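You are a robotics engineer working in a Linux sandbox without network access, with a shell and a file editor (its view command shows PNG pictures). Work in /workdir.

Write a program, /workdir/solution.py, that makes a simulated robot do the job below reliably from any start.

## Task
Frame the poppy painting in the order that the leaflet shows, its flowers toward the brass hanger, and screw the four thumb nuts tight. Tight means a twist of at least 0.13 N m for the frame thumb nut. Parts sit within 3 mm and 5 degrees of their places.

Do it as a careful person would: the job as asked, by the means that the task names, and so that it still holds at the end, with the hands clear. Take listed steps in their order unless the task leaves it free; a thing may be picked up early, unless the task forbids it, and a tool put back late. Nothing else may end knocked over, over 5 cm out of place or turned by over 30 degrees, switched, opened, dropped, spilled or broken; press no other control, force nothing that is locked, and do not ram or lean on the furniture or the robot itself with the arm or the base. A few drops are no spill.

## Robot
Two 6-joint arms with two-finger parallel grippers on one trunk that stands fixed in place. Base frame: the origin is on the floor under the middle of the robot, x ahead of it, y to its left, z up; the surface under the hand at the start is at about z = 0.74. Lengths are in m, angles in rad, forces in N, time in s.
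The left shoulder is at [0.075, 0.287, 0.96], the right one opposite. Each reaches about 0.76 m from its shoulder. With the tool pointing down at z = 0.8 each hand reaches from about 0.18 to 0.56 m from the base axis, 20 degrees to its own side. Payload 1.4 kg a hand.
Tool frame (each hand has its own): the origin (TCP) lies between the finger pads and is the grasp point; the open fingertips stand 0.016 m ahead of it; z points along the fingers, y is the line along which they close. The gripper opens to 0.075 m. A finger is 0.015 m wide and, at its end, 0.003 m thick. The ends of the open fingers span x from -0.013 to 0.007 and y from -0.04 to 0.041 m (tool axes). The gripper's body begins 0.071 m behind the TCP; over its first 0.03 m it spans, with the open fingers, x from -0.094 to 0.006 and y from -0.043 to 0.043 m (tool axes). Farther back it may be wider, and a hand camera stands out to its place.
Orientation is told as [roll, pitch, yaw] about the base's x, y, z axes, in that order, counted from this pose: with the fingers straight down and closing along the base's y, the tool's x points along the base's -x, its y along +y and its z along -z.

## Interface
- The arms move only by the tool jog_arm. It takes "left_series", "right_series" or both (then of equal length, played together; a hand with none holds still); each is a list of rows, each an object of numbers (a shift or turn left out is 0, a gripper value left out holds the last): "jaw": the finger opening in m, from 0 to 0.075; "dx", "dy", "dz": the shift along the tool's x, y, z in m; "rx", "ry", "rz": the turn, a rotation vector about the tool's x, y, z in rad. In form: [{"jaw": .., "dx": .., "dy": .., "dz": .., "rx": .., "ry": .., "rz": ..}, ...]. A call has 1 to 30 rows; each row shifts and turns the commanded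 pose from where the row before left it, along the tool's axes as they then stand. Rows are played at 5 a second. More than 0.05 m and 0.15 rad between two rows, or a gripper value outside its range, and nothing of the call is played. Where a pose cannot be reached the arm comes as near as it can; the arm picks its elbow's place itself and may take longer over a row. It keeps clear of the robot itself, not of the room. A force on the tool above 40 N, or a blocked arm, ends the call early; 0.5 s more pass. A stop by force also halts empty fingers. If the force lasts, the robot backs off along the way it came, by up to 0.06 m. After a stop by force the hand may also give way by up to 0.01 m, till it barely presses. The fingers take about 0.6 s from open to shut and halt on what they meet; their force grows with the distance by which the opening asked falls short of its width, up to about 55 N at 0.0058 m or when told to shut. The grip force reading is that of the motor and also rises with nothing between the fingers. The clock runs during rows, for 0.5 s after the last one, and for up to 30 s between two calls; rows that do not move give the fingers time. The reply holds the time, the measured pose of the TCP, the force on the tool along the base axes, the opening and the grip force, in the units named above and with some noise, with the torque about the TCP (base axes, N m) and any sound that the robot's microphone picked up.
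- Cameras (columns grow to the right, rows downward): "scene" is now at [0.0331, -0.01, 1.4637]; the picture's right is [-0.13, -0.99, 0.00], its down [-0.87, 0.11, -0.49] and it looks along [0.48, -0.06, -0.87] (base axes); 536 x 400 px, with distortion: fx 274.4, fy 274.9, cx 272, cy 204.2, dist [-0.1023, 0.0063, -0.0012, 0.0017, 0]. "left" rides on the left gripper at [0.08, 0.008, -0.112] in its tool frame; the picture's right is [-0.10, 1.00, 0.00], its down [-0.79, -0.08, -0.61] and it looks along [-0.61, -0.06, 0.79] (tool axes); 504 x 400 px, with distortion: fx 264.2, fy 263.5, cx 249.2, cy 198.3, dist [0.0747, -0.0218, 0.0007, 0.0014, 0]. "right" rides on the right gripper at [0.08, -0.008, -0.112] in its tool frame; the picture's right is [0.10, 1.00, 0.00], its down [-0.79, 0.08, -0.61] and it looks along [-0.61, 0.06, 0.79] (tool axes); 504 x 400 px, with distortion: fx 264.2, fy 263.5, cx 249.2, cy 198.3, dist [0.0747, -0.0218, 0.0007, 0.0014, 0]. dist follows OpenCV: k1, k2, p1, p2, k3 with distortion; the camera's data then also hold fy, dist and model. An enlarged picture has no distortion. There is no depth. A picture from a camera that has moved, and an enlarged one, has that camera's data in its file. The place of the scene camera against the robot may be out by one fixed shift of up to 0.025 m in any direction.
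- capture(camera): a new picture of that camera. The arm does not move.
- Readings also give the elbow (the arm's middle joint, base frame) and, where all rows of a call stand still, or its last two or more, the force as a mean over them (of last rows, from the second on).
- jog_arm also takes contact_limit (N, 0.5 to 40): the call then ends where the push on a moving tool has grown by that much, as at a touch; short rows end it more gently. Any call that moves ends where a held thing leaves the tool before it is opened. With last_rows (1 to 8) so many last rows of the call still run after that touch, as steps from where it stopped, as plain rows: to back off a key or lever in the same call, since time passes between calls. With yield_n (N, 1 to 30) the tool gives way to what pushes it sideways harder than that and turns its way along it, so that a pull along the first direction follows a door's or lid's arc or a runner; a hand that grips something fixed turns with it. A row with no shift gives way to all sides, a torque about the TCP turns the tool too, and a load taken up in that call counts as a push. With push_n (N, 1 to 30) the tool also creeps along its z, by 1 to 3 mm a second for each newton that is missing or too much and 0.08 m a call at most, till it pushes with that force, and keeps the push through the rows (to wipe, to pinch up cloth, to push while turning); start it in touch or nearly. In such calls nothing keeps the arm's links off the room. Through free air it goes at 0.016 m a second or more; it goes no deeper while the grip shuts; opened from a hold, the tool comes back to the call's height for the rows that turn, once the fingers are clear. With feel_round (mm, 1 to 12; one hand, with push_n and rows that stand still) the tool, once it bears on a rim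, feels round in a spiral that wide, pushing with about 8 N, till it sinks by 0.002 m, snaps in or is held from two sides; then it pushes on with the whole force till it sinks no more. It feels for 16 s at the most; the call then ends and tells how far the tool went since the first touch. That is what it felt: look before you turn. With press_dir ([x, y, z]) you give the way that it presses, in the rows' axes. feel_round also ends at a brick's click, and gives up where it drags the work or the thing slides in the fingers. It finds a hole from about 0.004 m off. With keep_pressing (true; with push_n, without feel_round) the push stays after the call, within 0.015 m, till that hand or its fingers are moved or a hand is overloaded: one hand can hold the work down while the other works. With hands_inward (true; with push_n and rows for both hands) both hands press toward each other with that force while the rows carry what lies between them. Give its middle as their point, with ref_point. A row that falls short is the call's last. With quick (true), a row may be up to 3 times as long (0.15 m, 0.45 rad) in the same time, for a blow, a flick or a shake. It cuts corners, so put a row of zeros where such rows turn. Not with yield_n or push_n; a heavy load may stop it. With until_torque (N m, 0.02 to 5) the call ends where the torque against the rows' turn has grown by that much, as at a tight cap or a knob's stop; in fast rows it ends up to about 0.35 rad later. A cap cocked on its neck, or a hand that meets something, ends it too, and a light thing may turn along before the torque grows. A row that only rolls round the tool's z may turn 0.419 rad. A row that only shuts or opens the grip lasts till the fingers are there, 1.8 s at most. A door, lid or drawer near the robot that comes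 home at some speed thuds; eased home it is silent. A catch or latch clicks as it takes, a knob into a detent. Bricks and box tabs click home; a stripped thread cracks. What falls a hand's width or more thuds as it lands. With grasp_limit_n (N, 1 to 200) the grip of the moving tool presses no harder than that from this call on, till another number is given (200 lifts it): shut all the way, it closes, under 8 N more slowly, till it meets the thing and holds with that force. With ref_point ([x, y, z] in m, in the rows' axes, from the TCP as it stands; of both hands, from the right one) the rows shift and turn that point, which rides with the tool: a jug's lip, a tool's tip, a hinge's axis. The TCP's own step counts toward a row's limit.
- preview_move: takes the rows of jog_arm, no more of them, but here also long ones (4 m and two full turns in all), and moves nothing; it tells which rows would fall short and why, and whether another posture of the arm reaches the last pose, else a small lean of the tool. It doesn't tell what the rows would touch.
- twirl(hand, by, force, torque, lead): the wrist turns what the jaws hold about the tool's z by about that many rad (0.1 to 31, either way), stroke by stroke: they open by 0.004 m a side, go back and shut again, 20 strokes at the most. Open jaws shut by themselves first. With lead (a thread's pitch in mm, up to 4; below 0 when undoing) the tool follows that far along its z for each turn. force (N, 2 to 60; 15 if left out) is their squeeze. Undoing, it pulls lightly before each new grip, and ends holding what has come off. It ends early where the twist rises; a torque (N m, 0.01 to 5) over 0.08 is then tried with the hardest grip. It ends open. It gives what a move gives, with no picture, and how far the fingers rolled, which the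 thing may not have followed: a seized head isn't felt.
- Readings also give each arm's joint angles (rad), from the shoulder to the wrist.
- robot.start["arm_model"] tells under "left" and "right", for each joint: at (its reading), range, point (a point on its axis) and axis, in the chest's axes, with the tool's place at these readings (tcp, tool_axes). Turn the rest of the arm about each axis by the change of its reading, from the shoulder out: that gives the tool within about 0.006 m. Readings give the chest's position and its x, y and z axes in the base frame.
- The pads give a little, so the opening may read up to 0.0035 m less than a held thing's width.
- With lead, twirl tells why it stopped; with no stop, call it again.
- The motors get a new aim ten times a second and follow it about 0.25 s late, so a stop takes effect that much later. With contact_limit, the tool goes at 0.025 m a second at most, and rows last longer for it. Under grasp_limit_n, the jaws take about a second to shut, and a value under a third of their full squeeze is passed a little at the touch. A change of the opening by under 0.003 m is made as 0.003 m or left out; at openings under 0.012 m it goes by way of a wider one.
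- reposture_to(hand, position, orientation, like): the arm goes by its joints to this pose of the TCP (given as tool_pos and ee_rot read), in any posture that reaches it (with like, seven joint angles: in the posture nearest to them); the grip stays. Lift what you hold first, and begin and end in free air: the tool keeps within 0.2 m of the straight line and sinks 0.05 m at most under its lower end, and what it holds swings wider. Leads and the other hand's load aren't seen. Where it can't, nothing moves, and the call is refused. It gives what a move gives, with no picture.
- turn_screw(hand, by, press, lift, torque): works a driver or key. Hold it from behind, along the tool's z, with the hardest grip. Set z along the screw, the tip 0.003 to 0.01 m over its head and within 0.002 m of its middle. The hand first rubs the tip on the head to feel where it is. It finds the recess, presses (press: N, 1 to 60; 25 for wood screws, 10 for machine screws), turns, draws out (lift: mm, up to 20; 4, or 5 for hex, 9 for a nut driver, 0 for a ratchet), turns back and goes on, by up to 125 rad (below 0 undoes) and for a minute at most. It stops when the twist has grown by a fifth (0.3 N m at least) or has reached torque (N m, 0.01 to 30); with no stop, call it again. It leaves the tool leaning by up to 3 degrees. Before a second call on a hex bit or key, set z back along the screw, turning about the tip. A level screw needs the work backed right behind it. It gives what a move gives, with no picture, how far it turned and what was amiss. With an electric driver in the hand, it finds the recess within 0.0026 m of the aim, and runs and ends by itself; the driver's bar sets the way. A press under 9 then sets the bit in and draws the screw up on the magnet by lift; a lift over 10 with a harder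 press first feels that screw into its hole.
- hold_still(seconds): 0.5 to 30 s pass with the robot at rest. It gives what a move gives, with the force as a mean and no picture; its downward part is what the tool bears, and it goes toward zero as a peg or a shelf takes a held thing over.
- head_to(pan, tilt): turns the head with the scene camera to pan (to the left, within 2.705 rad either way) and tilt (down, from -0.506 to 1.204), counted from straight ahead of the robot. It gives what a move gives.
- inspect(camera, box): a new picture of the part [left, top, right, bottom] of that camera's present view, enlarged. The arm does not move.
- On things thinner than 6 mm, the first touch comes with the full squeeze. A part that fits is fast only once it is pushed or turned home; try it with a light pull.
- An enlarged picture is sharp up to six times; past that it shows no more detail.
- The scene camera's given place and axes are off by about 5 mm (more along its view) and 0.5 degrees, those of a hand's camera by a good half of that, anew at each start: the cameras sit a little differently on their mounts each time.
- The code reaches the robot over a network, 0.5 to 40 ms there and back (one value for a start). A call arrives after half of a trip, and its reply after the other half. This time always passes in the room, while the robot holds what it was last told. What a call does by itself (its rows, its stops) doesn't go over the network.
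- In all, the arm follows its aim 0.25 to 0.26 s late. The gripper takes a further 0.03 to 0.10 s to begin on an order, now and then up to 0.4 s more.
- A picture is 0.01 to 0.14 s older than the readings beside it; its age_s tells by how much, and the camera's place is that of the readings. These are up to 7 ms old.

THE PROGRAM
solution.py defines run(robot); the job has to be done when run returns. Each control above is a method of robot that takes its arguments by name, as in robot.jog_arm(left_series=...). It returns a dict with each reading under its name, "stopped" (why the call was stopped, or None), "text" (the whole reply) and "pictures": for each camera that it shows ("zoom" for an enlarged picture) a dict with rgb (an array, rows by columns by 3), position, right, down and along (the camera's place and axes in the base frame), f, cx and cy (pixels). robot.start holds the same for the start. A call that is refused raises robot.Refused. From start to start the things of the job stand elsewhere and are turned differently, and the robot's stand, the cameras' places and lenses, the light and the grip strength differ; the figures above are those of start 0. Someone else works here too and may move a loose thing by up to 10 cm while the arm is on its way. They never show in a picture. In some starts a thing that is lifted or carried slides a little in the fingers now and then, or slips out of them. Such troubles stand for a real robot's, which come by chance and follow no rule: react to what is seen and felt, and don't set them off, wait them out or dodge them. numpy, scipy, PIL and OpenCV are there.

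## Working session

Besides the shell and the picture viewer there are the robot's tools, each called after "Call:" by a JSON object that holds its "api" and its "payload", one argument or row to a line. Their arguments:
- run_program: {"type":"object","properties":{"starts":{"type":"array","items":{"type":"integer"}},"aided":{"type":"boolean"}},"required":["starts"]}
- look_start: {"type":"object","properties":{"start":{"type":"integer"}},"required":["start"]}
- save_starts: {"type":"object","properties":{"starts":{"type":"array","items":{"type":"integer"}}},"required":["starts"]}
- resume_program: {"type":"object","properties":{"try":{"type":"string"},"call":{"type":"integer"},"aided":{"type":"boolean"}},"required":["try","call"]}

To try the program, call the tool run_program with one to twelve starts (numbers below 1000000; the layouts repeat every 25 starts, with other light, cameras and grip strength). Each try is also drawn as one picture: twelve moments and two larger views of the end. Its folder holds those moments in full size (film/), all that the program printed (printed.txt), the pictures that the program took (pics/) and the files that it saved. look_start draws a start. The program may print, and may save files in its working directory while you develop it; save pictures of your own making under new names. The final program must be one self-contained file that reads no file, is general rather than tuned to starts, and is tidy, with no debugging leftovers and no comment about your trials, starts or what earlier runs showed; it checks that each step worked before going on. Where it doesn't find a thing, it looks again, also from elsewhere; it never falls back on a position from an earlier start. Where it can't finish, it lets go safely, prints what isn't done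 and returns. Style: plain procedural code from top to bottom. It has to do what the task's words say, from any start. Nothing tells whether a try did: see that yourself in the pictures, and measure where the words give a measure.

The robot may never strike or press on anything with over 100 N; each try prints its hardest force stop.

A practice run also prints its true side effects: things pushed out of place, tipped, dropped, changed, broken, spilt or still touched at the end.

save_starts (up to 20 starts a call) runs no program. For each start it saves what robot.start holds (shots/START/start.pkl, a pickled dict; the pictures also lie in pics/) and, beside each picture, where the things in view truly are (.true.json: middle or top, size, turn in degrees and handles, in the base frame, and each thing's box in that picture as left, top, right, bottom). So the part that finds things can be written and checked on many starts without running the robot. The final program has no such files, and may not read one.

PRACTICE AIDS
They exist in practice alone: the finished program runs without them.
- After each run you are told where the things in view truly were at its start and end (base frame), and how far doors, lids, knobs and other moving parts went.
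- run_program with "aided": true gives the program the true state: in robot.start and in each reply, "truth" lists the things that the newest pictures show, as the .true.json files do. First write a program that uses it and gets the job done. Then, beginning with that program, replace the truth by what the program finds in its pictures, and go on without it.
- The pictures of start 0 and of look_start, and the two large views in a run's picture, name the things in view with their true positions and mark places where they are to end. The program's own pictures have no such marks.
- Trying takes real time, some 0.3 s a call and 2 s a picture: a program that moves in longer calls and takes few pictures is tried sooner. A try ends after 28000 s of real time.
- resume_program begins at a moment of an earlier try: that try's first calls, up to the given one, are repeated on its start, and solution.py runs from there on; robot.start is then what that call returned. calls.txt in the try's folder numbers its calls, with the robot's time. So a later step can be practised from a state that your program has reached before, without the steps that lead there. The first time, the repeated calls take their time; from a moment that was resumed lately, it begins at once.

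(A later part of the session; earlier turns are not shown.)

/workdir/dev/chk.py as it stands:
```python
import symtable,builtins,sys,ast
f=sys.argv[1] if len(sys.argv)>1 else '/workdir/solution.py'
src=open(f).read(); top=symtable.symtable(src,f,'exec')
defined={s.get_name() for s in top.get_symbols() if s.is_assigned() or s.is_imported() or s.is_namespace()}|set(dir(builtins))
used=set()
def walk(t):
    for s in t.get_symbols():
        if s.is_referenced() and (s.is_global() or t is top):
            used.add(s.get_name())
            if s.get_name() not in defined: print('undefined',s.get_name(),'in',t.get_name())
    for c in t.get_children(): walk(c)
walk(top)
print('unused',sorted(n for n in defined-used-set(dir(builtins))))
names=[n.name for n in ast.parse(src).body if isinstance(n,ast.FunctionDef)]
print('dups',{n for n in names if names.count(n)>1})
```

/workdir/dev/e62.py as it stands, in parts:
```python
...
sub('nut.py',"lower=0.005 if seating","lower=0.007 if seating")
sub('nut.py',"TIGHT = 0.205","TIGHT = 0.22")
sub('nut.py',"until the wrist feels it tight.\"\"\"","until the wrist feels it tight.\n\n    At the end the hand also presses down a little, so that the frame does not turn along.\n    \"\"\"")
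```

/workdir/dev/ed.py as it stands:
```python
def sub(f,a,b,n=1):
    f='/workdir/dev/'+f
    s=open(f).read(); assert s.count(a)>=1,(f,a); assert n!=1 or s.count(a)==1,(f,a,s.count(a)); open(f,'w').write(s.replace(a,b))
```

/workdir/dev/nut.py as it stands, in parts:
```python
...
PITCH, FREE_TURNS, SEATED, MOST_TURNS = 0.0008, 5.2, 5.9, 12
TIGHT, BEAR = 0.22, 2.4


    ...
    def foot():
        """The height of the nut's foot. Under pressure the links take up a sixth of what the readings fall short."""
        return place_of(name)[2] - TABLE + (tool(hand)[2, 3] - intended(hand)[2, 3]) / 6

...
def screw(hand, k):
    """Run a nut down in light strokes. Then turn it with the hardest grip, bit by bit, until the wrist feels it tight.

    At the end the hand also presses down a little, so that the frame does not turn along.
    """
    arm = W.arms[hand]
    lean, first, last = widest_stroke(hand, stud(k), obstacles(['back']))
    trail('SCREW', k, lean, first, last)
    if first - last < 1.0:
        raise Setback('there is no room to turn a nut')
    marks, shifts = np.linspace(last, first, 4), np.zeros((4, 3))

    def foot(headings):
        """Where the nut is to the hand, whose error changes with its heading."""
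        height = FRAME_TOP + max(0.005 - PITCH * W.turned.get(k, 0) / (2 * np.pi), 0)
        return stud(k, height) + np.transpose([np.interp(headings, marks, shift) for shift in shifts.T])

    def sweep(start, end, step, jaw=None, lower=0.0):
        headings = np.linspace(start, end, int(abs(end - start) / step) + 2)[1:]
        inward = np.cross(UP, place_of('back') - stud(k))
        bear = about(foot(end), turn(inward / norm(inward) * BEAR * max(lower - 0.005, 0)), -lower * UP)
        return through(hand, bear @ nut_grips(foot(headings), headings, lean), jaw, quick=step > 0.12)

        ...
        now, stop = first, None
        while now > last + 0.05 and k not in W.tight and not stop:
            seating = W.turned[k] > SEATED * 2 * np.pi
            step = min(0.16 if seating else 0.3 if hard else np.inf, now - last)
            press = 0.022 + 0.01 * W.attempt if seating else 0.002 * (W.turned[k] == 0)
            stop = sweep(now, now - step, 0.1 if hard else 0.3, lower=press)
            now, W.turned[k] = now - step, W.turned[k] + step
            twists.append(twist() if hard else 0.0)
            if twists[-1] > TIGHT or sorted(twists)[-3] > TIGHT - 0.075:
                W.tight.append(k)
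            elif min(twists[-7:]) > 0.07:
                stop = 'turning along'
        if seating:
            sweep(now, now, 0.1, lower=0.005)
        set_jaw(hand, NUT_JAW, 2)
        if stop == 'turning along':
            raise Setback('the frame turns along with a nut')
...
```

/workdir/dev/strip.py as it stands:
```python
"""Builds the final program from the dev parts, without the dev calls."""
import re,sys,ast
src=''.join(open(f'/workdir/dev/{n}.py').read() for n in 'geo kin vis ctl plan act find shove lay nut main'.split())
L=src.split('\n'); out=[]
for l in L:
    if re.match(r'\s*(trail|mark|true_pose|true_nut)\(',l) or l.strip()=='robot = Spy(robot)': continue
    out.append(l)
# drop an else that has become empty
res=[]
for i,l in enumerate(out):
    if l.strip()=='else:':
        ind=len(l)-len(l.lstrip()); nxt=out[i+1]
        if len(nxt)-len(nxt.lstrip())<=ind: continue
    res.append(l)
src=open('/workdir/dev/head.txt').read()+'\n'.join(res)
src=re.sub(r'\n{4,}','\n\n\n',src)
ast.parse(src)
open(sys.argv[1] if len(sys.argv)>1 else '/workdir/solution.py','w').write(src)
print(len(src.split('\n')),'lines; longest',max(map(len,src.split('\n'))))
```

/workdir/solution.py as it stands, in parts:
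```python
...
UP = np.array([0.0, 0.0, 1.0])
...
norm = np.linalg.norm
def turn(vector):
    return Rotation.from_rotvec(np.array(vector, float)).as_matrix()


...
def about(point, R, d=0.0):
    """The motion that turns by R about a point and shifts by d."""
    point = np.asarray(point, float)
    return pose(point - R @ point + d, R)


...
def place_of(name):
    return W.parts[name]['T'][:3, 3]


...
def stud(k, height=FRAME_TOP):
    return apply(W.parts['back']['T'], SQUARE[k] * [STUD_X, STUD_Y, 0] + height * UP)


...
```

```bash
cd /workdir/dev && cat > /tmp/e1.py <<'E'
from ed import sub
sub('nut.py', """        inward = np.cross(UP, place_of('back') - stud(k))
        bear = about(foot(end), turn(inward / norm(inward) * BEAR * max(lower - 0.005, 0)), -lower * UP)
""", """        inward = np.cross(UP, place_of('back') - stud(k))
        bear = about(foot(end), turn(inward / norm(inward) * 0.04 * (lower > 0.01)), -lower * UP)
""")
sub('nut.py', "TIGHT, BEAR = 0.22, 2.4\n", "TIGHT = 0.22\n")
sub('nut.py', "sorted(twists)[-3] > TIGHT - 0.075:", "sorted(twists)[-3] > TIGHT - 0.07:")
sub('nut.py', "At the end the hand also presses down a little, so that the frame does not turn along.", "At the end the hand also bears down a little, toward the frame's middle, so that the frame does not turn along.")
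E
PYTHONPATH=. python3 /tmp/e1.py; python3 strip.py && python3 chk.py; grep -n -E "trail|mark\(|_T\b|Spy|truth|true_" /workdir/solution.py; cat kin.py vis.py
```

```text
2469 lines; longest 147
unused ['run']
dups set()

# ---------------------------------------------------------------- the arms

SIDE = {'left': 1.0, 'right': -1.0}
LIMITS = np.array([[-2.583, 3.019], [-1.535, 2.059], [0.035, 3.054], [-1.535, 1.535], [0.035, 3.106], [-2.059, 2.059]])
UPPER, FORE, FORE_BEND = 0.264, np.hypot(0.06, 0.245), np.arctan2(0.06, 0.245)
WRIST_TO_TCP = np.array([0.044, 0.0, 0.1663])


def shoulder(hand):
    return np.array([0.06, 0.3 * SIDE[hand], 0.96])


def spin(axis, a):
    """Turns about one of the axes, for an angle or an array of angles."""
    i, j = (axis + 1) % 3, (axis + 2) % 3
    R = np.zeros(np.shape(a) + (3, 3))
    R[..., axis, axis] = 1
    R[..., i, i] = R[..., j, j] = np.cos(a)
    R[..., j, i] = np.sin(a)
    R[..., i, j] = -R[..., j, i]
    return R


def chain(hand, q):
    """The tool's pose, and a point and the axis of each joint, for one or many sets of joint angles."""
    m, q = -SIDE[hand], np.moveaxis(q, -1, 0)
    R = spin(2, m * q[0])
    p = shoulder(hand) + 0.02 * R[..., 0]
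    points, axes = [p - 0.02 * R[..., 0]], [m * R[..., 2]]
    for angle, link in zip(q[1:4], ([0, 0, UPPER], [-0.06, 0, 0.245], [0, 0, 0.074])):
        points.append(p)
        axes.append(R[..., 1])
        R = R @ spin(1, angle)
        p = p + R @ link
    axes.append(m * R[..., 0])
    R = R @ spin(0, m * (q[4] - np.pi / 2)) @ spin(2, m * q[5])
    return pose(p + R @ WRIST_TO_TCP, R), np.array(points + [p, p]), np.array(axes + [m * R[..., 2]])


def forward(hand, q):
    return chain(hand, q)[0]


def jacobian(hand, q):
    T, points, axes = chain(hand, q)
    return np.vstack([np.cross(axes, T[:3, 3] - points).T, axes.T])


def inverse(hand, T):
    """Joint angles for one or many tool poses, and how far they stay from the limits (below 0: out of reach)."""
    m = -SIDE[hand]
    x, y, z = np.moveaxis(T[..., :3, 3] - T[..., :3, :3] @ WRIST_TO_TCP - shoulder(hand), -1, 0)
    swing = np.arctan2(y, x)
    L = spin(2, -swing) @ T[..., :3, :3]
    side = np.arccos(np.clip(m * L[..., 1, 2], -1, 1))
    pitch = np.arctan2(L[..., 0, 2], L[..., 2, 2]) % (2 * np.pi)
    rest = spin(0, m * (np.pi / 2 - side)) @ spin(1, -pitch) @ L
    u, w = np.hypot(x, y) - 0.02 - 0.074 * np.sin(pitch), z - 0.074 * np.cos(pitch)
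    d = np.hypot(u, w)
    elbow = np.arccos(np.clip((d * d - UPPER ** 2 - FORE ** 2) / (2 * UPPER * FORE), -1, 1))
    lean = np.arctan2(u, w) - np.arctan2(FORE * np.sin(elbow), UPPER + FORE * np.cos(elbow))
    q = np.stack([m * swing, lean, elbow + FORE_BEND, pitch - lean - elbow - FORE_BEND, side,
                  m * np.arctan2(rest[..., 1, 0], rest[..., 0, 0])], -1)
    return q, np.minimum(np.minimum(q - LIMITS[:, 0], LIMITS[:, 1] - q).min(-1), 10 * (UPPER + FORE - d))


def tool_axes(heading, lean, roll=0.0):
    """Fingers that lean from straight down toward a heading; with no roll they close on a level line."""
    return spin(2, heading) @ spin(1, -lean) @ DOWN @ spin(2, roll)


def read_pose(reply, hand):
    return pose(reply[hand + '_tool_pos'], Rotation.from_euler('xyz', reply[hand + '_ee_rot']).as_matrix() @ DOWN)


# ---------------------------------------------------------------- the parts
# Each part has x along its long side and its origin in the middle of its underside.

COLOURS = {
    'table': (165, 148, 104), 'board': (152, 112, 58), 'walnut': (88, 54, 37), 'red': (170, 48, 40),
    'cream': (205, 197, 165), 'gilt': (188, 138, 28), 'rail': (175, 124, 76), 'brass': (172, 122, 28),
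    'glass': (88, 132, 102), 'glazed red': (100, 66, 54), 'glazed cream': (132, 124, 97), 'unsure': (165, 148, 104)}
PAINT = {name: i for i, name in enumerate(COLOURS)}
LOG_COLOUR = np.log(np.array(list(COLOURS.values()), float))

SHEET_X, SHEET_Y = 0.075, 0.055
FRAME_X, FRAME_Y, FRAME_H = 0.096, 0.076, 0.012
WINDOW_X, WINDOW_Y = 0.068, 0.048
FLOOR_H, WALL_H, WALL_W, GAP_X, GAP_Y = 0.008, 0.023, 0.02, 0.022, 0.019
FRAME_TOP = WALL_H + FRAME_H
STUD_X, STUD_Y, STUD_R, STUD_H = 0.085, 0.065, 0.0025, 0.045
REST_H = 0.014
NUT_R, NUT_H, COLLAR_R, COLLAR_H, HOLE_R = 0.011, 0.013, 0.0062, 0.004, 0.0029
NUT_MIDDLE = (COLLAR_H + NUT_H) / 2 * UP
BORDER = {'red': (0.021, 0.020), 'cream': (0.017, 0.016), 'gilt': (0.011, 0.011)}
THICK = {'painting': 0.003, 'red': 0.003, 'cream': 0.003, 'gilt': 0.003, 'pane': 0.002}
CORNERS = [(1, 1), (-1, 1), (-1, -1), (1, -1)]
SQUARE = np.array([[i, j, 0.0] for i, j in CORNERS])
CIRCLE = np.array([rz(k * np.pi / 18)[:, 0] for k in range(36)])


def block(x0, x1, y0, y1, z0, z1, top, side=None):
    return [min(x0, x1), min(y0, y1), z0, max(x0, x1), max(y0, y1), z1, PAINT[top], PAINT[side or top]]


def ring(a, b, c, d, h, top, side=None):
    return ([block(-a, a, s * d, s * b, 0, h, top, side) for s in (1, -1)]
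            + [block(s * c, s * a, -d, d, 0, h, top, side) for s in (1, -1)])


def shape_of(kind):
    """Blocks and upright rods (x, y, radius, foot, top, paint) that make up a part."""
    blocks, rods = [], []
    if kind == 'back':
        blocks = [block(-FRAME_X, FRAME_X, -FRAME_Y, FRAME_Y, 0, FLOOR_H, 'board', 'unsure'),
                  block(-0.012, 0.012, FRAME_Y, FRAME_Y + 0.024, 0, 0.002, 'unsure')]
        for i, j in CORNERS:
            blocks.append(block(i * GAP_X, i * FRAME_X, j * (FRAME_Y - WALL_W), j * FRAME_Y, FLOOR_H, WALL_H, 'walnut'))
            blocks.append(block(i * (FRAME_X - WALL_W), i * FRAME_X, j * GAP_Y, j * FRAME_Y, FLOOR_H, WALL_H, 'walnut'))
            rods.append([i * STUD_X, j * STUD_Y, STUD_R, WALL_H, STUD_H - 0.0018, PAINT['brass']])
    elif kind == 'frame':
        blocks = ring(FRAME_X, FRAME_Y, WINDOW_X, WINDOW_Y, FRAME_H, 'walnut')
    elif kind == 'painting':
        blocks = [block(-SHEET_X, SHEET_X, -SHEET_Y, SHEET_Y, 0, THICK[kind], 'cream', 'table')]
    elif kind == 'pane':
        blocks = ring(SHEET_X, SHEET_Y, SHEET_X - 0.0015, SHEET_Y - 0.0015, THICK[kind], 'glass')
    elif kind in BORDER:
        blocks = ring(SHEET_X, SHEET_Y, SHEET_X - BORDER[kind][0], SHEET_Y - BORDER[kind][1], THICK[kind], kind,
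                      'table')
    elif kind == 'rest':
        blocks = [block(s * 0.027, s * 0.043, -0.053, 0.053, 0, REST_H, 'rail') for s in (1, -1)]
        blocks.append(block(-0.027, 0.027, -0.008, 0.008, 0, 0.006, 'rail'))
    elif kind == 'nut':
        rods = [[0, 0, NUT_R, COLLAR_H, NUT_H, PAINT['brass']], [0, 0, COLLAR_R, 0, COLLAR_H, PAINT['unsure']]]
    return np.array(blocks).reshape(-1, 8), np.array(rods).reshape(-1, 6)


def part(kind, T):
    """A part at a pose. Its filling is what lies in it: that hides things, but its outline is not looked for."""
    blocks, rods = shape_of(kind)
    return {'kind': kind, 'T': T, 'blocks': blocks, 'rods': rods, 'filling': []}


def box(T, *sides):
    return dict(part('box', T), blocks=np.array([block(*sides, 'unsure')]))


# ---------------------------------------------------------------- pictures

GAMMA = 2.2


def view_of(picture):
    """A picture with its camera's pose as a matrix."""
    axes = np.column_stack([picture['right'], picture['down'], picture['along']])
    return {'rgb': np.asarray(picture['rgb'], np.float32), 'T': pose(picture['position'], turn(turn_of(axes))),
            'f': np.array([picture['f'], picture.get('fy', picture['f'])]),
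            'c': np.array([picture['cx'], picture['cy']]), 'dist': picture.get('dist'), 'blind': None}


def bend(view, xy):
    if view['dist'] is None:
        return xy
    k1, k2, p1, p2, k3 = view['dist']
    x, y = xy[..., 0], xy[..., 1]
    r = np.minimum(x * x + y * y, 2.2)
    s = 1 + k1 * r + k2 * r * r + k3 * r ** 3
    return np.stack([x * s + 2 * p1 * x * y + p2 * (r + 2 * x * x), y * s + p1 * (r + 2 * y * y) + 2 * p2 * x * y], -1)


def project(view, X):
    d = apply(inv(view['T']), X)
    return bend(view, d[..., :2] / np.maximum(d[..., 2:], 1e-3)) * view['f'] + view['c']


def rays(view, uv):
    seen = (np.asarray(uv, float) - view['c']) / view['f']
    xy = seen
    for _ in range(0 if view['dist'] is None else 10):
        xy = xy + seen - bend(view, xy)
    d = np.concatenate([xy, np.ones_like(xy[..., :1])], -1) @ view['T'][:3, :3].T
    return d / norm(d, axis=-1, keepdims=True)


def on_level(view, uv, z):
    d, eye = rays(view, uv), view['T'][:3, 3]
    return eye + d * ((z - eye[2]) / d[..., 2:])


def in_view(view, uv, margin=0):
    size = np.array(view['rgb'].shape[1::-1])
    return ((uv >= margin) & (uv <= size - 1 - margin)).all(-1)


def sample(image, uv):
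    maps = np.asarray(uv, np.float32).reshape(uv.shape[0], -1, 2)
    out = cv2.remap(image, maps, None, cv2.INTER_LINEAR, borderMode=cv2.BORDER_REPLICATE)
    return out.reshape(uv.shape[:-1] + image.shape[2:])


def trace(things, eye, d):
    """Distance and paint of the first surface along each ray."""
    far = np.where(d[:, 2] < -1e-6, (TABLE - eye[2]) / np.minimum(d[:, 2], -1e-6), 9.0)
    paint = np.full(len(d), PAINT['table'])
    for thing in things:
        o, v = apply(inv(thing['T']), eye), d @ thing['T'][:3, :3] + 1e-12
        for b in list(thing['blocks']) + thing['filling']:
            t0, t1 = (b[:3] - o) / v, (b[3:6] - o) / v
            enter = np.minimum(t0, t1)
            t = enter.max(1)
            hit = (t <= np.maximum(t0, t1).min(1)) & (t > 0) & (t < far)
            far = np.where(hit, t, far)
            paint = np.where(hit, np.where(enter.argmax(1) == 2, b[6], b[7]), paint)
        for x, y, r, z0, z1, colour in thing['rods']:
            a, e = (v[:, :2] ** 2).sum(1), o[:2] - [x, y]
            mid = -(v[:, :2] @ e) / a
            square = mid ** 2 - (e @ e - r * r) / a
            half = np.sqrt(np.maximum(square, 0))
            t0, t1 = (z0 - o[2]) / v[:, 2], (z1 - o[2]) / v[:, 2]
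            t = np.maximum(mid - half, np.minimum(t0, t1))
            hit = (square > 0) & (t <= np.minimum(mid + half, np.maximum(t0, t1))) & (t > 0) & (t < far)
            far, paint = np.where(hit, t, far), np.where(hit, colour, paint)
    return far, paint.astype(int)


def edge_points(thing, eye, step):
    """Points on all edges of a part, and the edges' directions, in the part's own axes."""
    points, along = [], []

    def line(a, b):
        n = max(1, int(norm(b - a) / step))
        points.append(a + (b - a) * ((np.arange(n) + 0.5) / n)[:, None])
        along.append(np.tile((b - a) / norm(b - a), (n, 1)))

    for b in thing['blocks']:
        for k in range(3):
            if b[3 + k] - b[k] < 0.004:
                continue
            for i in (0, 3):
                for j in (0, 3):
                    a = b[:3].copy()
                    a[(k + 1) % 3], a[(k + 2) % 3] = b[(k + 1) % 3 + i], b[(k + 2) % 3 + j]
                    line(a, a + np.eye(3)[k] * (b[3 + k] - b[k]))
    o = apply(inv(thing['T']), eye)
    for x, y, r, z0, z1, _ in thing['rods']:
        a = np.linspace(0, 2 * np.pi, max(12, int(4 * np.pi * r / step)), endpoint=False)
        for z in (z0, z1) if z1 - z0 > 0.001 else (z1,):
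            points.append(np.column_stack([x + r * np.cos(a), y + r * np.sin(a), z + 0 * a]))
            along.append(np.column_stack([-np.sin(a), np.cos(a), 0 * a]))
        reach = np.hypot(o[0] - x, o[1] - y)
        if z1 - z0 > 0.001 and reach > r:
            for s in (1, -1):
                a = np.arctan2(o[1] - y, o[0] - x) + s * np.arccos(r / reach)
                foot = np.array([x + r * np.cos(a), y + r * np.sin(a), z0])
                line(foot, foot + UP * (z1 - z0))
    return np.vstack(points), np.vstack(along)


def outline(view, movers, others, spacing=5.0):
    """The visible edges between unlike colours: points, picture normals and expected colour steps."""
    eye = view['T'][:3, 3]
    X, tangent = [], []
    for thing in movers:
        step = spacing * max(norm(thing['T'][:3, 3] - eye), 0.1) / view['f'][0]
        points, along = edge_points(thing, eye, max(step, 0.0008))
        X.append(apply(thing['T'], points))
        tangent.append(along @ thing['T'][:3, :3].T)
    X, tangent = np.vstack(X), np.vstack(tangent)
    uv = project(view, X)
    t = project(view, X + 1e-4 * tangent) - uv
    depth = (X - eye) @ view['T'][:3, 2]
    keep = in_view(view, uv, -25) & (depth > 0.03) & (norm(t, axis=1) * depth > 0.3e-4 * view['f'][0])
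    X, uv, t, depth = X[keep], uv[keep], t[keep], depth[keep]
    n = t[:, ::-1] * [1, -1] / norm(t, axis=1, keepdims=True)
    things, distance = movers + others, norm(X - eye, axis=1)
    far0, paint0 = trace(things, eye, rays(view, uv - 0.15 * n))
    far1, paint1 = trace(things, eye, rays(view, uv + 0.15 * n))
    step = LOG_COLOUR[paint1] - LOG_COLOUR[paint0]
    keep = (np.abs(np.minimum(far0, far1) - distance) < 0.001 + depth / view['f'][0]) & (norm(step, axis=1) > 0.3)
    keep &= (paint0 != PAINT['unsure']) & (paint1 != PAINT['unsure'])
    return X[keep], n[keep], step[keep]


def likeness(change, step):
    """How well changes of log colour match the expected steps. Shadows count little at coloured edges."""
    hue = norm(step - step.mean(-1, keepdims=True), axis=-1, keepdims=True)
    drop = np.where(hue > 0.6 * np.abs(step.sum(-1, keepdims=True)) / 3 ** 0.5, 0.85, 0.0)
    step, change = step - drop * step.mean(-1, keepdims=True), change - drop * change.mean(-1, keepdims=True)
    size = norm(step, axis=-1)
    signal = (change * step).sum(-1) / size
    stray = np.sqrt(np.maximum((change ** 2).sum(-1) - signal ** 2, 0))
    return np.clip((signal - stray) / np.minimum(size, 1.0), 0, None)


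def find_edges(view, X, n, step, reach):
    """Offset of the best matching edge from each point, its strength, and whether the point can be seen."""
    offsets = np.arange(-reach - 3, reach + 4)
    line = project(view, X)[:, None] + offsets[:, None] * n[:, None]
    side = n[:, None, ::-1] * [1, -1]
    colour = sum(sample(view['rgb'], line + k * side) for k in (-1, 0, 1)) / 3 + 4
    usable = in_view(view, line, 1)
    if view['blind'] is not None:
        usable &= sample(view['blind'], line) < 0.1
    usable = usable[:, 5:-1] & usable[:, 1:-5] & usable[:, 3:-3]
    wide = likeness(np.log(colour[:, 5:-1] / colour[:, 1:-5]), step[:, None]) * usable
    narrow = likeness(np.log(colour[:, 4:-2] / colour[:, 2:-4]), step[:, None])
    offsets = offsets[3:-3]
    best = (np.minimum(wide, 0.8) * np.sqrt(narrow) * np.exp(-0.7 * (offsets / reach) ** 2)).argmax(1)
    rows = np.arange(len(X))
    light = (colour[rows[:, None], best[:, None] + np.arange(7)] / 100) ** GAMMA
    rise = np.diff(light, axis=1)
    whole = rise[:, 1:5].sum(1)
    weights = np.maximum(np.einsum('nkc,nc->nk', rise, whole), 0) * [0.3, 1, 1, 1, 1, 0.3]
    weights = (weights / (weights.max(1, keepdims=True) + 1e-12)) ** 2 + 1e-9
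    found = offsets[best] + weights @ (np.arange(6) - 2.5) / weights.sum(1)
    return found, wide[rows, best], usable[:, reach]


def pixel_slopes(view, X, n):
    """How each point's picture moves along its normal when the point shifts."""
    uv = project(view, X)
    return np.column_stack([((project(view, X + 1e-5 * e) - uv) * n).sum(1) / 1e-5 for e in np.eye(3)])


def align(views, movers, others, pivot, spread, reaches=(8, 5, 3, 2, 2)):
    """The rigid motion about a pivot that lays the movers' outline on the pictures.

    spread gives how far each of the six parts of the motion may be expected to go. Returns the motion,
    the share of the outline that was found, the number of points found and the motion's covariance.
    """
    prior = np.diag(1 / np.asarray(spread, float) ** 2) if np.ndim(spread) == 1 else np.linalg.inv(spread)
    x, share, count, information = np.zeros(6), 0.0, 0, prior
    for reach in reaches:
        motion = about(pivot, turn(x[3:]), x[:3])
        moved = [dict(thing, T=motion @ thing['T']) for thing in movers]
        J, offset, weight, seen, scale = [], [], [], [], []
        for view in views:
            X, n, step = outline(view, moved, others)
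            if len(X):
                found, strength, usable = find_edges(view, X, n, step, reach)
                g = pixel_slopes(view, X, n)
                J.append(np.hstack([g, np.cross(X - pivot - x[:3], g)]))
                offset.append(found)
                weight.append(np.minimum(strength, 0.7) / 0.7 * (strength > 0.2))
                seen.append(usable)
                scale.append(np.full(len(X), max(1.0, view['f'][0] / 900)))
        if not J:
            break
        J, offset, weight, seen, scale = map(np.concatenate, (J, offset, weight, seen, scale))
        dx = np.zeros(6)
        for width in (reach, 0.6 * reach, 0.4 * reach, 0.3 * reach, 0.3 * reach):
            w = weight / (1 + ((offset - J @ dx) / (width * scale)) ** 2) ** 2 / scale ** 2
            information = J.T @ (J * w[:, None]) + prior
            dx = np.linalg.solve(information, J.T @ (w * offset) - prior @ x)
        good = (weight > 0) & (np.abs(offset - J @ dx) < 0.9 * scale)
        share, count = (good & seen).sum() / max(seen.sum(), 1), int(good.sum())
        x = np.r_[x[:3] + dx[:3], turn_of(turn(dx[3:]) @ turn(x[3:]))]
    return about(pivot, turn(x[3:]), x[:3]), share, count, np.linalg.inv(information)


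def lattice(*spans):
    """All combinations of some (extent, step) ranges."""
    axes = [np.arange(-int(extent / step), int(extent / step) + 1) * step for extent, step in spans]
    return np.stack(np.meshgrid(*axes, indexing='ij'), -1).reshape(-1, len(spans))


def best_motion(view, movers, others, axes, spans, blur):
    """The rigid motion whose outline fits the picture best, out of six ranges along and about the axes of a pose."""
    X, n, step = outline(view, movers, others)
    if len(X) < 8:
        return np.eye(4)
    motions, pivot = lattice(*spans) @ np.kron(np.eye(2), axes[:3, :3].T), axes[:3, 3]
    pick = np.unique(np.linspace(0, len(X) - 1, 220).astype(int))
    X, n, step = X[pick] - pivot, n[pick], step[pick]
    image = np.log(cv2.GaussianBlur(view['rgb'], (0, 0), blur / 2) + 4)
    scores = []
    for chunk in np.array_split(motions, len(motions) // 1500 + 1):
        R = Rotation.from_rotvec(chunk[:, 3:]).as_matrix()
        uv = project(view, X @ R.transpose(0, 2, 1) + pivot + chunk[:, None, :3])
        change = sample(image, uv + blur * n) - sample(image, uv - blur * n)
        strength = np.minimum(likeness(change, step) / 0.7, 1) * in_view(view, uv)
        if view['blind'] is not None:
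            strength *= sample(view['blind'], uv + blur * n) + sample(view['blind'], uv - blur * n) < 0.5
        scores.append(strength.mean(1))
    best = motions[np.concatenate(scores).argmax()]
    return about(pivot, turn(best[3:]), best[:3])


def find_disc(view, T, radius, reach):
    """The middle of a disc that differs from what lies round it, sought in the level plane of T, and its contrast."""
    step, half = radius / 14, int((reach + 1.5 * radius) / radius * 14)
    a, b = np.meshgrid(*[np.arange(-half, half + 1) * step] * 2)
    image = np.log(sample(view['rgb'], project(view, apply(T, np.stack([a, b, 0 * a], -1)))) + 6)
    i, j = np.meshgrid(*[np.arange(-18, 19)] * 2)
    r, sector = np.hypot(i, j) - 14, (np.arctan2(j, i) % (2 * np.pi) / (np.pi / 4)).astype(int)
    band = -r * np.exp(-r * r / 3.0)
    steps = []
    for k in range(8):
        inside, outside = np.maximum(band, 0) * (sector == k), np.maximum(-band, 0) * (sector == k)
        steps.append(norm(cv2.filter2D(image, -1, inside / inside.sum() - outside / outside.sum()), axis=2))
    score = np.sqrt(steps).mean(0) ** 2 * (np.hypot(a, b) <= reach)
    peak = np.maximum(score - 0.85 * score.max(), 0)
    k = np.unravel_index(score.argmax(), score.shape)
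    peak *= np.hypot(a - a[k], b - b[k]) < 4 * step
    return apply(T, [(peak * a).sum() / peak.sum(), (peak * b).sum() / peak.sum(), 0]), score.max()


def match_nut(view, poses, reach):
    """Of some poses of a nut, the one whose outline and hole fit best when shifted across the line of sight; and how well.

    The first pose is slightly preferred.
    """
    eye, middle, step = view['T'][:3, 3], apply(poses[0], NUT_MIDDLE), 0.0003
    axes, half = np.linalg.svd([middle - eye])[2], int((reach + 0.018) / step)
    shifts = np.dstack(np.mgrid[-half:half + 1, -half:half + 1][::-1]) * step @ axes[1:]
    _, g, b = np.moveaxis(np.log(sample(view['rgb'], project(view, middle + shifts)) + 6), -1, 0)
    brass = ramp(g - b - np.median(g - b), 0.15, 0.45)
    dark = ramp(cv2.medianBlur((g * 40).astype(np.uint8), 41) / 40 - g, 0.1, 0.6)
    brass = np.maximum(brass, dark * (cv2.blur(brass, (41, 41)) > 0.5))

    def drum(T, radius, *heights):
        X = apply(T, np.vstack([radius * CIRCLE + z * UP for z in heights])) - eye
        uv = X @ axes[1:].T / (X @ axes[:1].T) * (axes[0] @ (middle - eye)) / step + 70
        return cv2.fillConvexPoly(np.zeros((141, 141), np.uint8), cv2.convexHull((uv * 16).astype(np.int32)), 1, 8, 4)

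    def contrast(image, mask, width):
        kernel = cv2.getStructuringElement(cv2.MORPH_ELLIPSE, (2 * width + 1,) * 2)
        inside, outside = mask - cv2.erode(mask, kernel), cv2.dilate(mask, kernel) - mask
        return cv2.filter2D(image, -1, inside / max(inside.sum(), 1) - outside / outside.sum())

    best = (poses[0], 0.0)
    for k, T in enumerate(poses):
        facing = T[:3, 2] @ (eye - middle) / norm(eye - middle)
        score = contrast(brass, drum(T, NUT_R, COLLAR_H, NUT_H) | drum(T, COLLAR_R, 0, COLLAR_H), 8) + 0.02 * (k == 0)
        score += 0.25 * min(abs(facing) / 0.4, 1) * (contrast(dark, drum(T, HOLE_R, NUT_H * (facing > 0)), 6) - 0.5)
        score *= norm(shifts, axis=-1) < reach
        if score.max() > best[1]:
            best = (shifted(T, shifts.reshape(-1, 3)[score.argmax()]), score.max())
    return best


def find_pin(view, foot, radius, height, reach):
    """The level shift of a brass pin with a chamfered tip from where it is expected, and how clearly it shows."""
    top = project(view, foot + height * UP)
    size = np.ptp(project(view, foot + radius * CIRCLE)[:, 0])
    half = int(3 * size)

    def shape(wider, low):
        rings = [(radius + wider, low), (radius + wider, height - 0.0018), (radius - 0.0009 + wider, height + wider / 2)]
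        uv = np.vstack([project(view, foot + r * CIRCLE + z * UP) for r, z in rings]) - top + half
        mask = np.zeros((2 * half + 1,) * 2, np.uint8)
        return cv2.fillConvexPoly(mask, cv2.convexHull((uv * 16).astype(np.int32)), 255, cv2.LINE_AA, 4) / 255

    inside = shape(0, 0.4 * height)
    outside = np.maximum(shape(0.0012, 0.5 * height) - shape(0, -height), 0)
    colour = np.clip(view['rgb'], 0, 255).astype(np.uint8)
    change = np.log(colour + 6.0) - np.log(cv2.medianBlur(colour, 2 * int(2 * size) + 1) + 6.0)
    brassy = np.clip(np.maximum(change[..., 0], 0) + np.maximum(change[..., 0] - change[..., 2], 0), 0, 0.7) / 0.7
    fit = cv2.filter2D(brassy, -1, inside / inside.sum() - outside / outside.sum())
    shifts = lattice((reach, 0.0001), (reach, 0.0001), (0, 1))
    score = sample(fit.astype(np.float32), project(view, foot + height * UP + shifts))
    return shifts[score.argmax()], score.max()


def find_nut(view, top, reach):
    """The middle of a nut's top, from its hole and, for the distance, the width of its rim; and how clearly it shows."""
    eye = view['T'][:3, 3]
    hole, contrast = find_disc(view, pose(top), HOLE_R, reach)
    a = np.linspace(0, 2 * np.pi, 360, endpoint=False)
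    spokes = np.column_stack([np.cos(a), np.sin(a), 0 * a]) @ rz(np.arctan2(*(hole - eye)[1::-1])).T
    r = np.arange(0.008, 0.014, 0.00005)
    image = np.log(sample(view['rgb'], project(view, hole + r[:, None, None] * spokes)) + 25)
    edge, r = norm(image[4:] - image[:-4], axis=2), r[2:-2]
    edge /= edge.max(0) + 0.08
    waves = np.column_stack([a * 0 + 1, np.cos(a), np.sin(a), 1 + np.cos(2 * a), np.sin(2 * a)])
    rim = np.full(len(a), r[np.convolve((edge ** 2).mean(1), np.hanning(25), 'same').argmax()])
    for width in (0.0012, 0.0008, 0.0008):
        near = edge ** 4 * (np.abs(r[:, None] - rim) < width) + 1e-9
        weight = np.minimum(near.max(0) ** 0.25, 0.6)
        fit = np.linalg.lstsq(waves * weight[:, None], r @ near / near.sum(0) * weight, rcond=None)[0]
        rim = waves @ fit
    middle = hole + fit[1] * spokes[0] + fit[2] * spokes[90]
    return eye + (middle - eye) * NUT_R / fit[0], (contrast > 0.3) * (weight > 0.45).mean()
```

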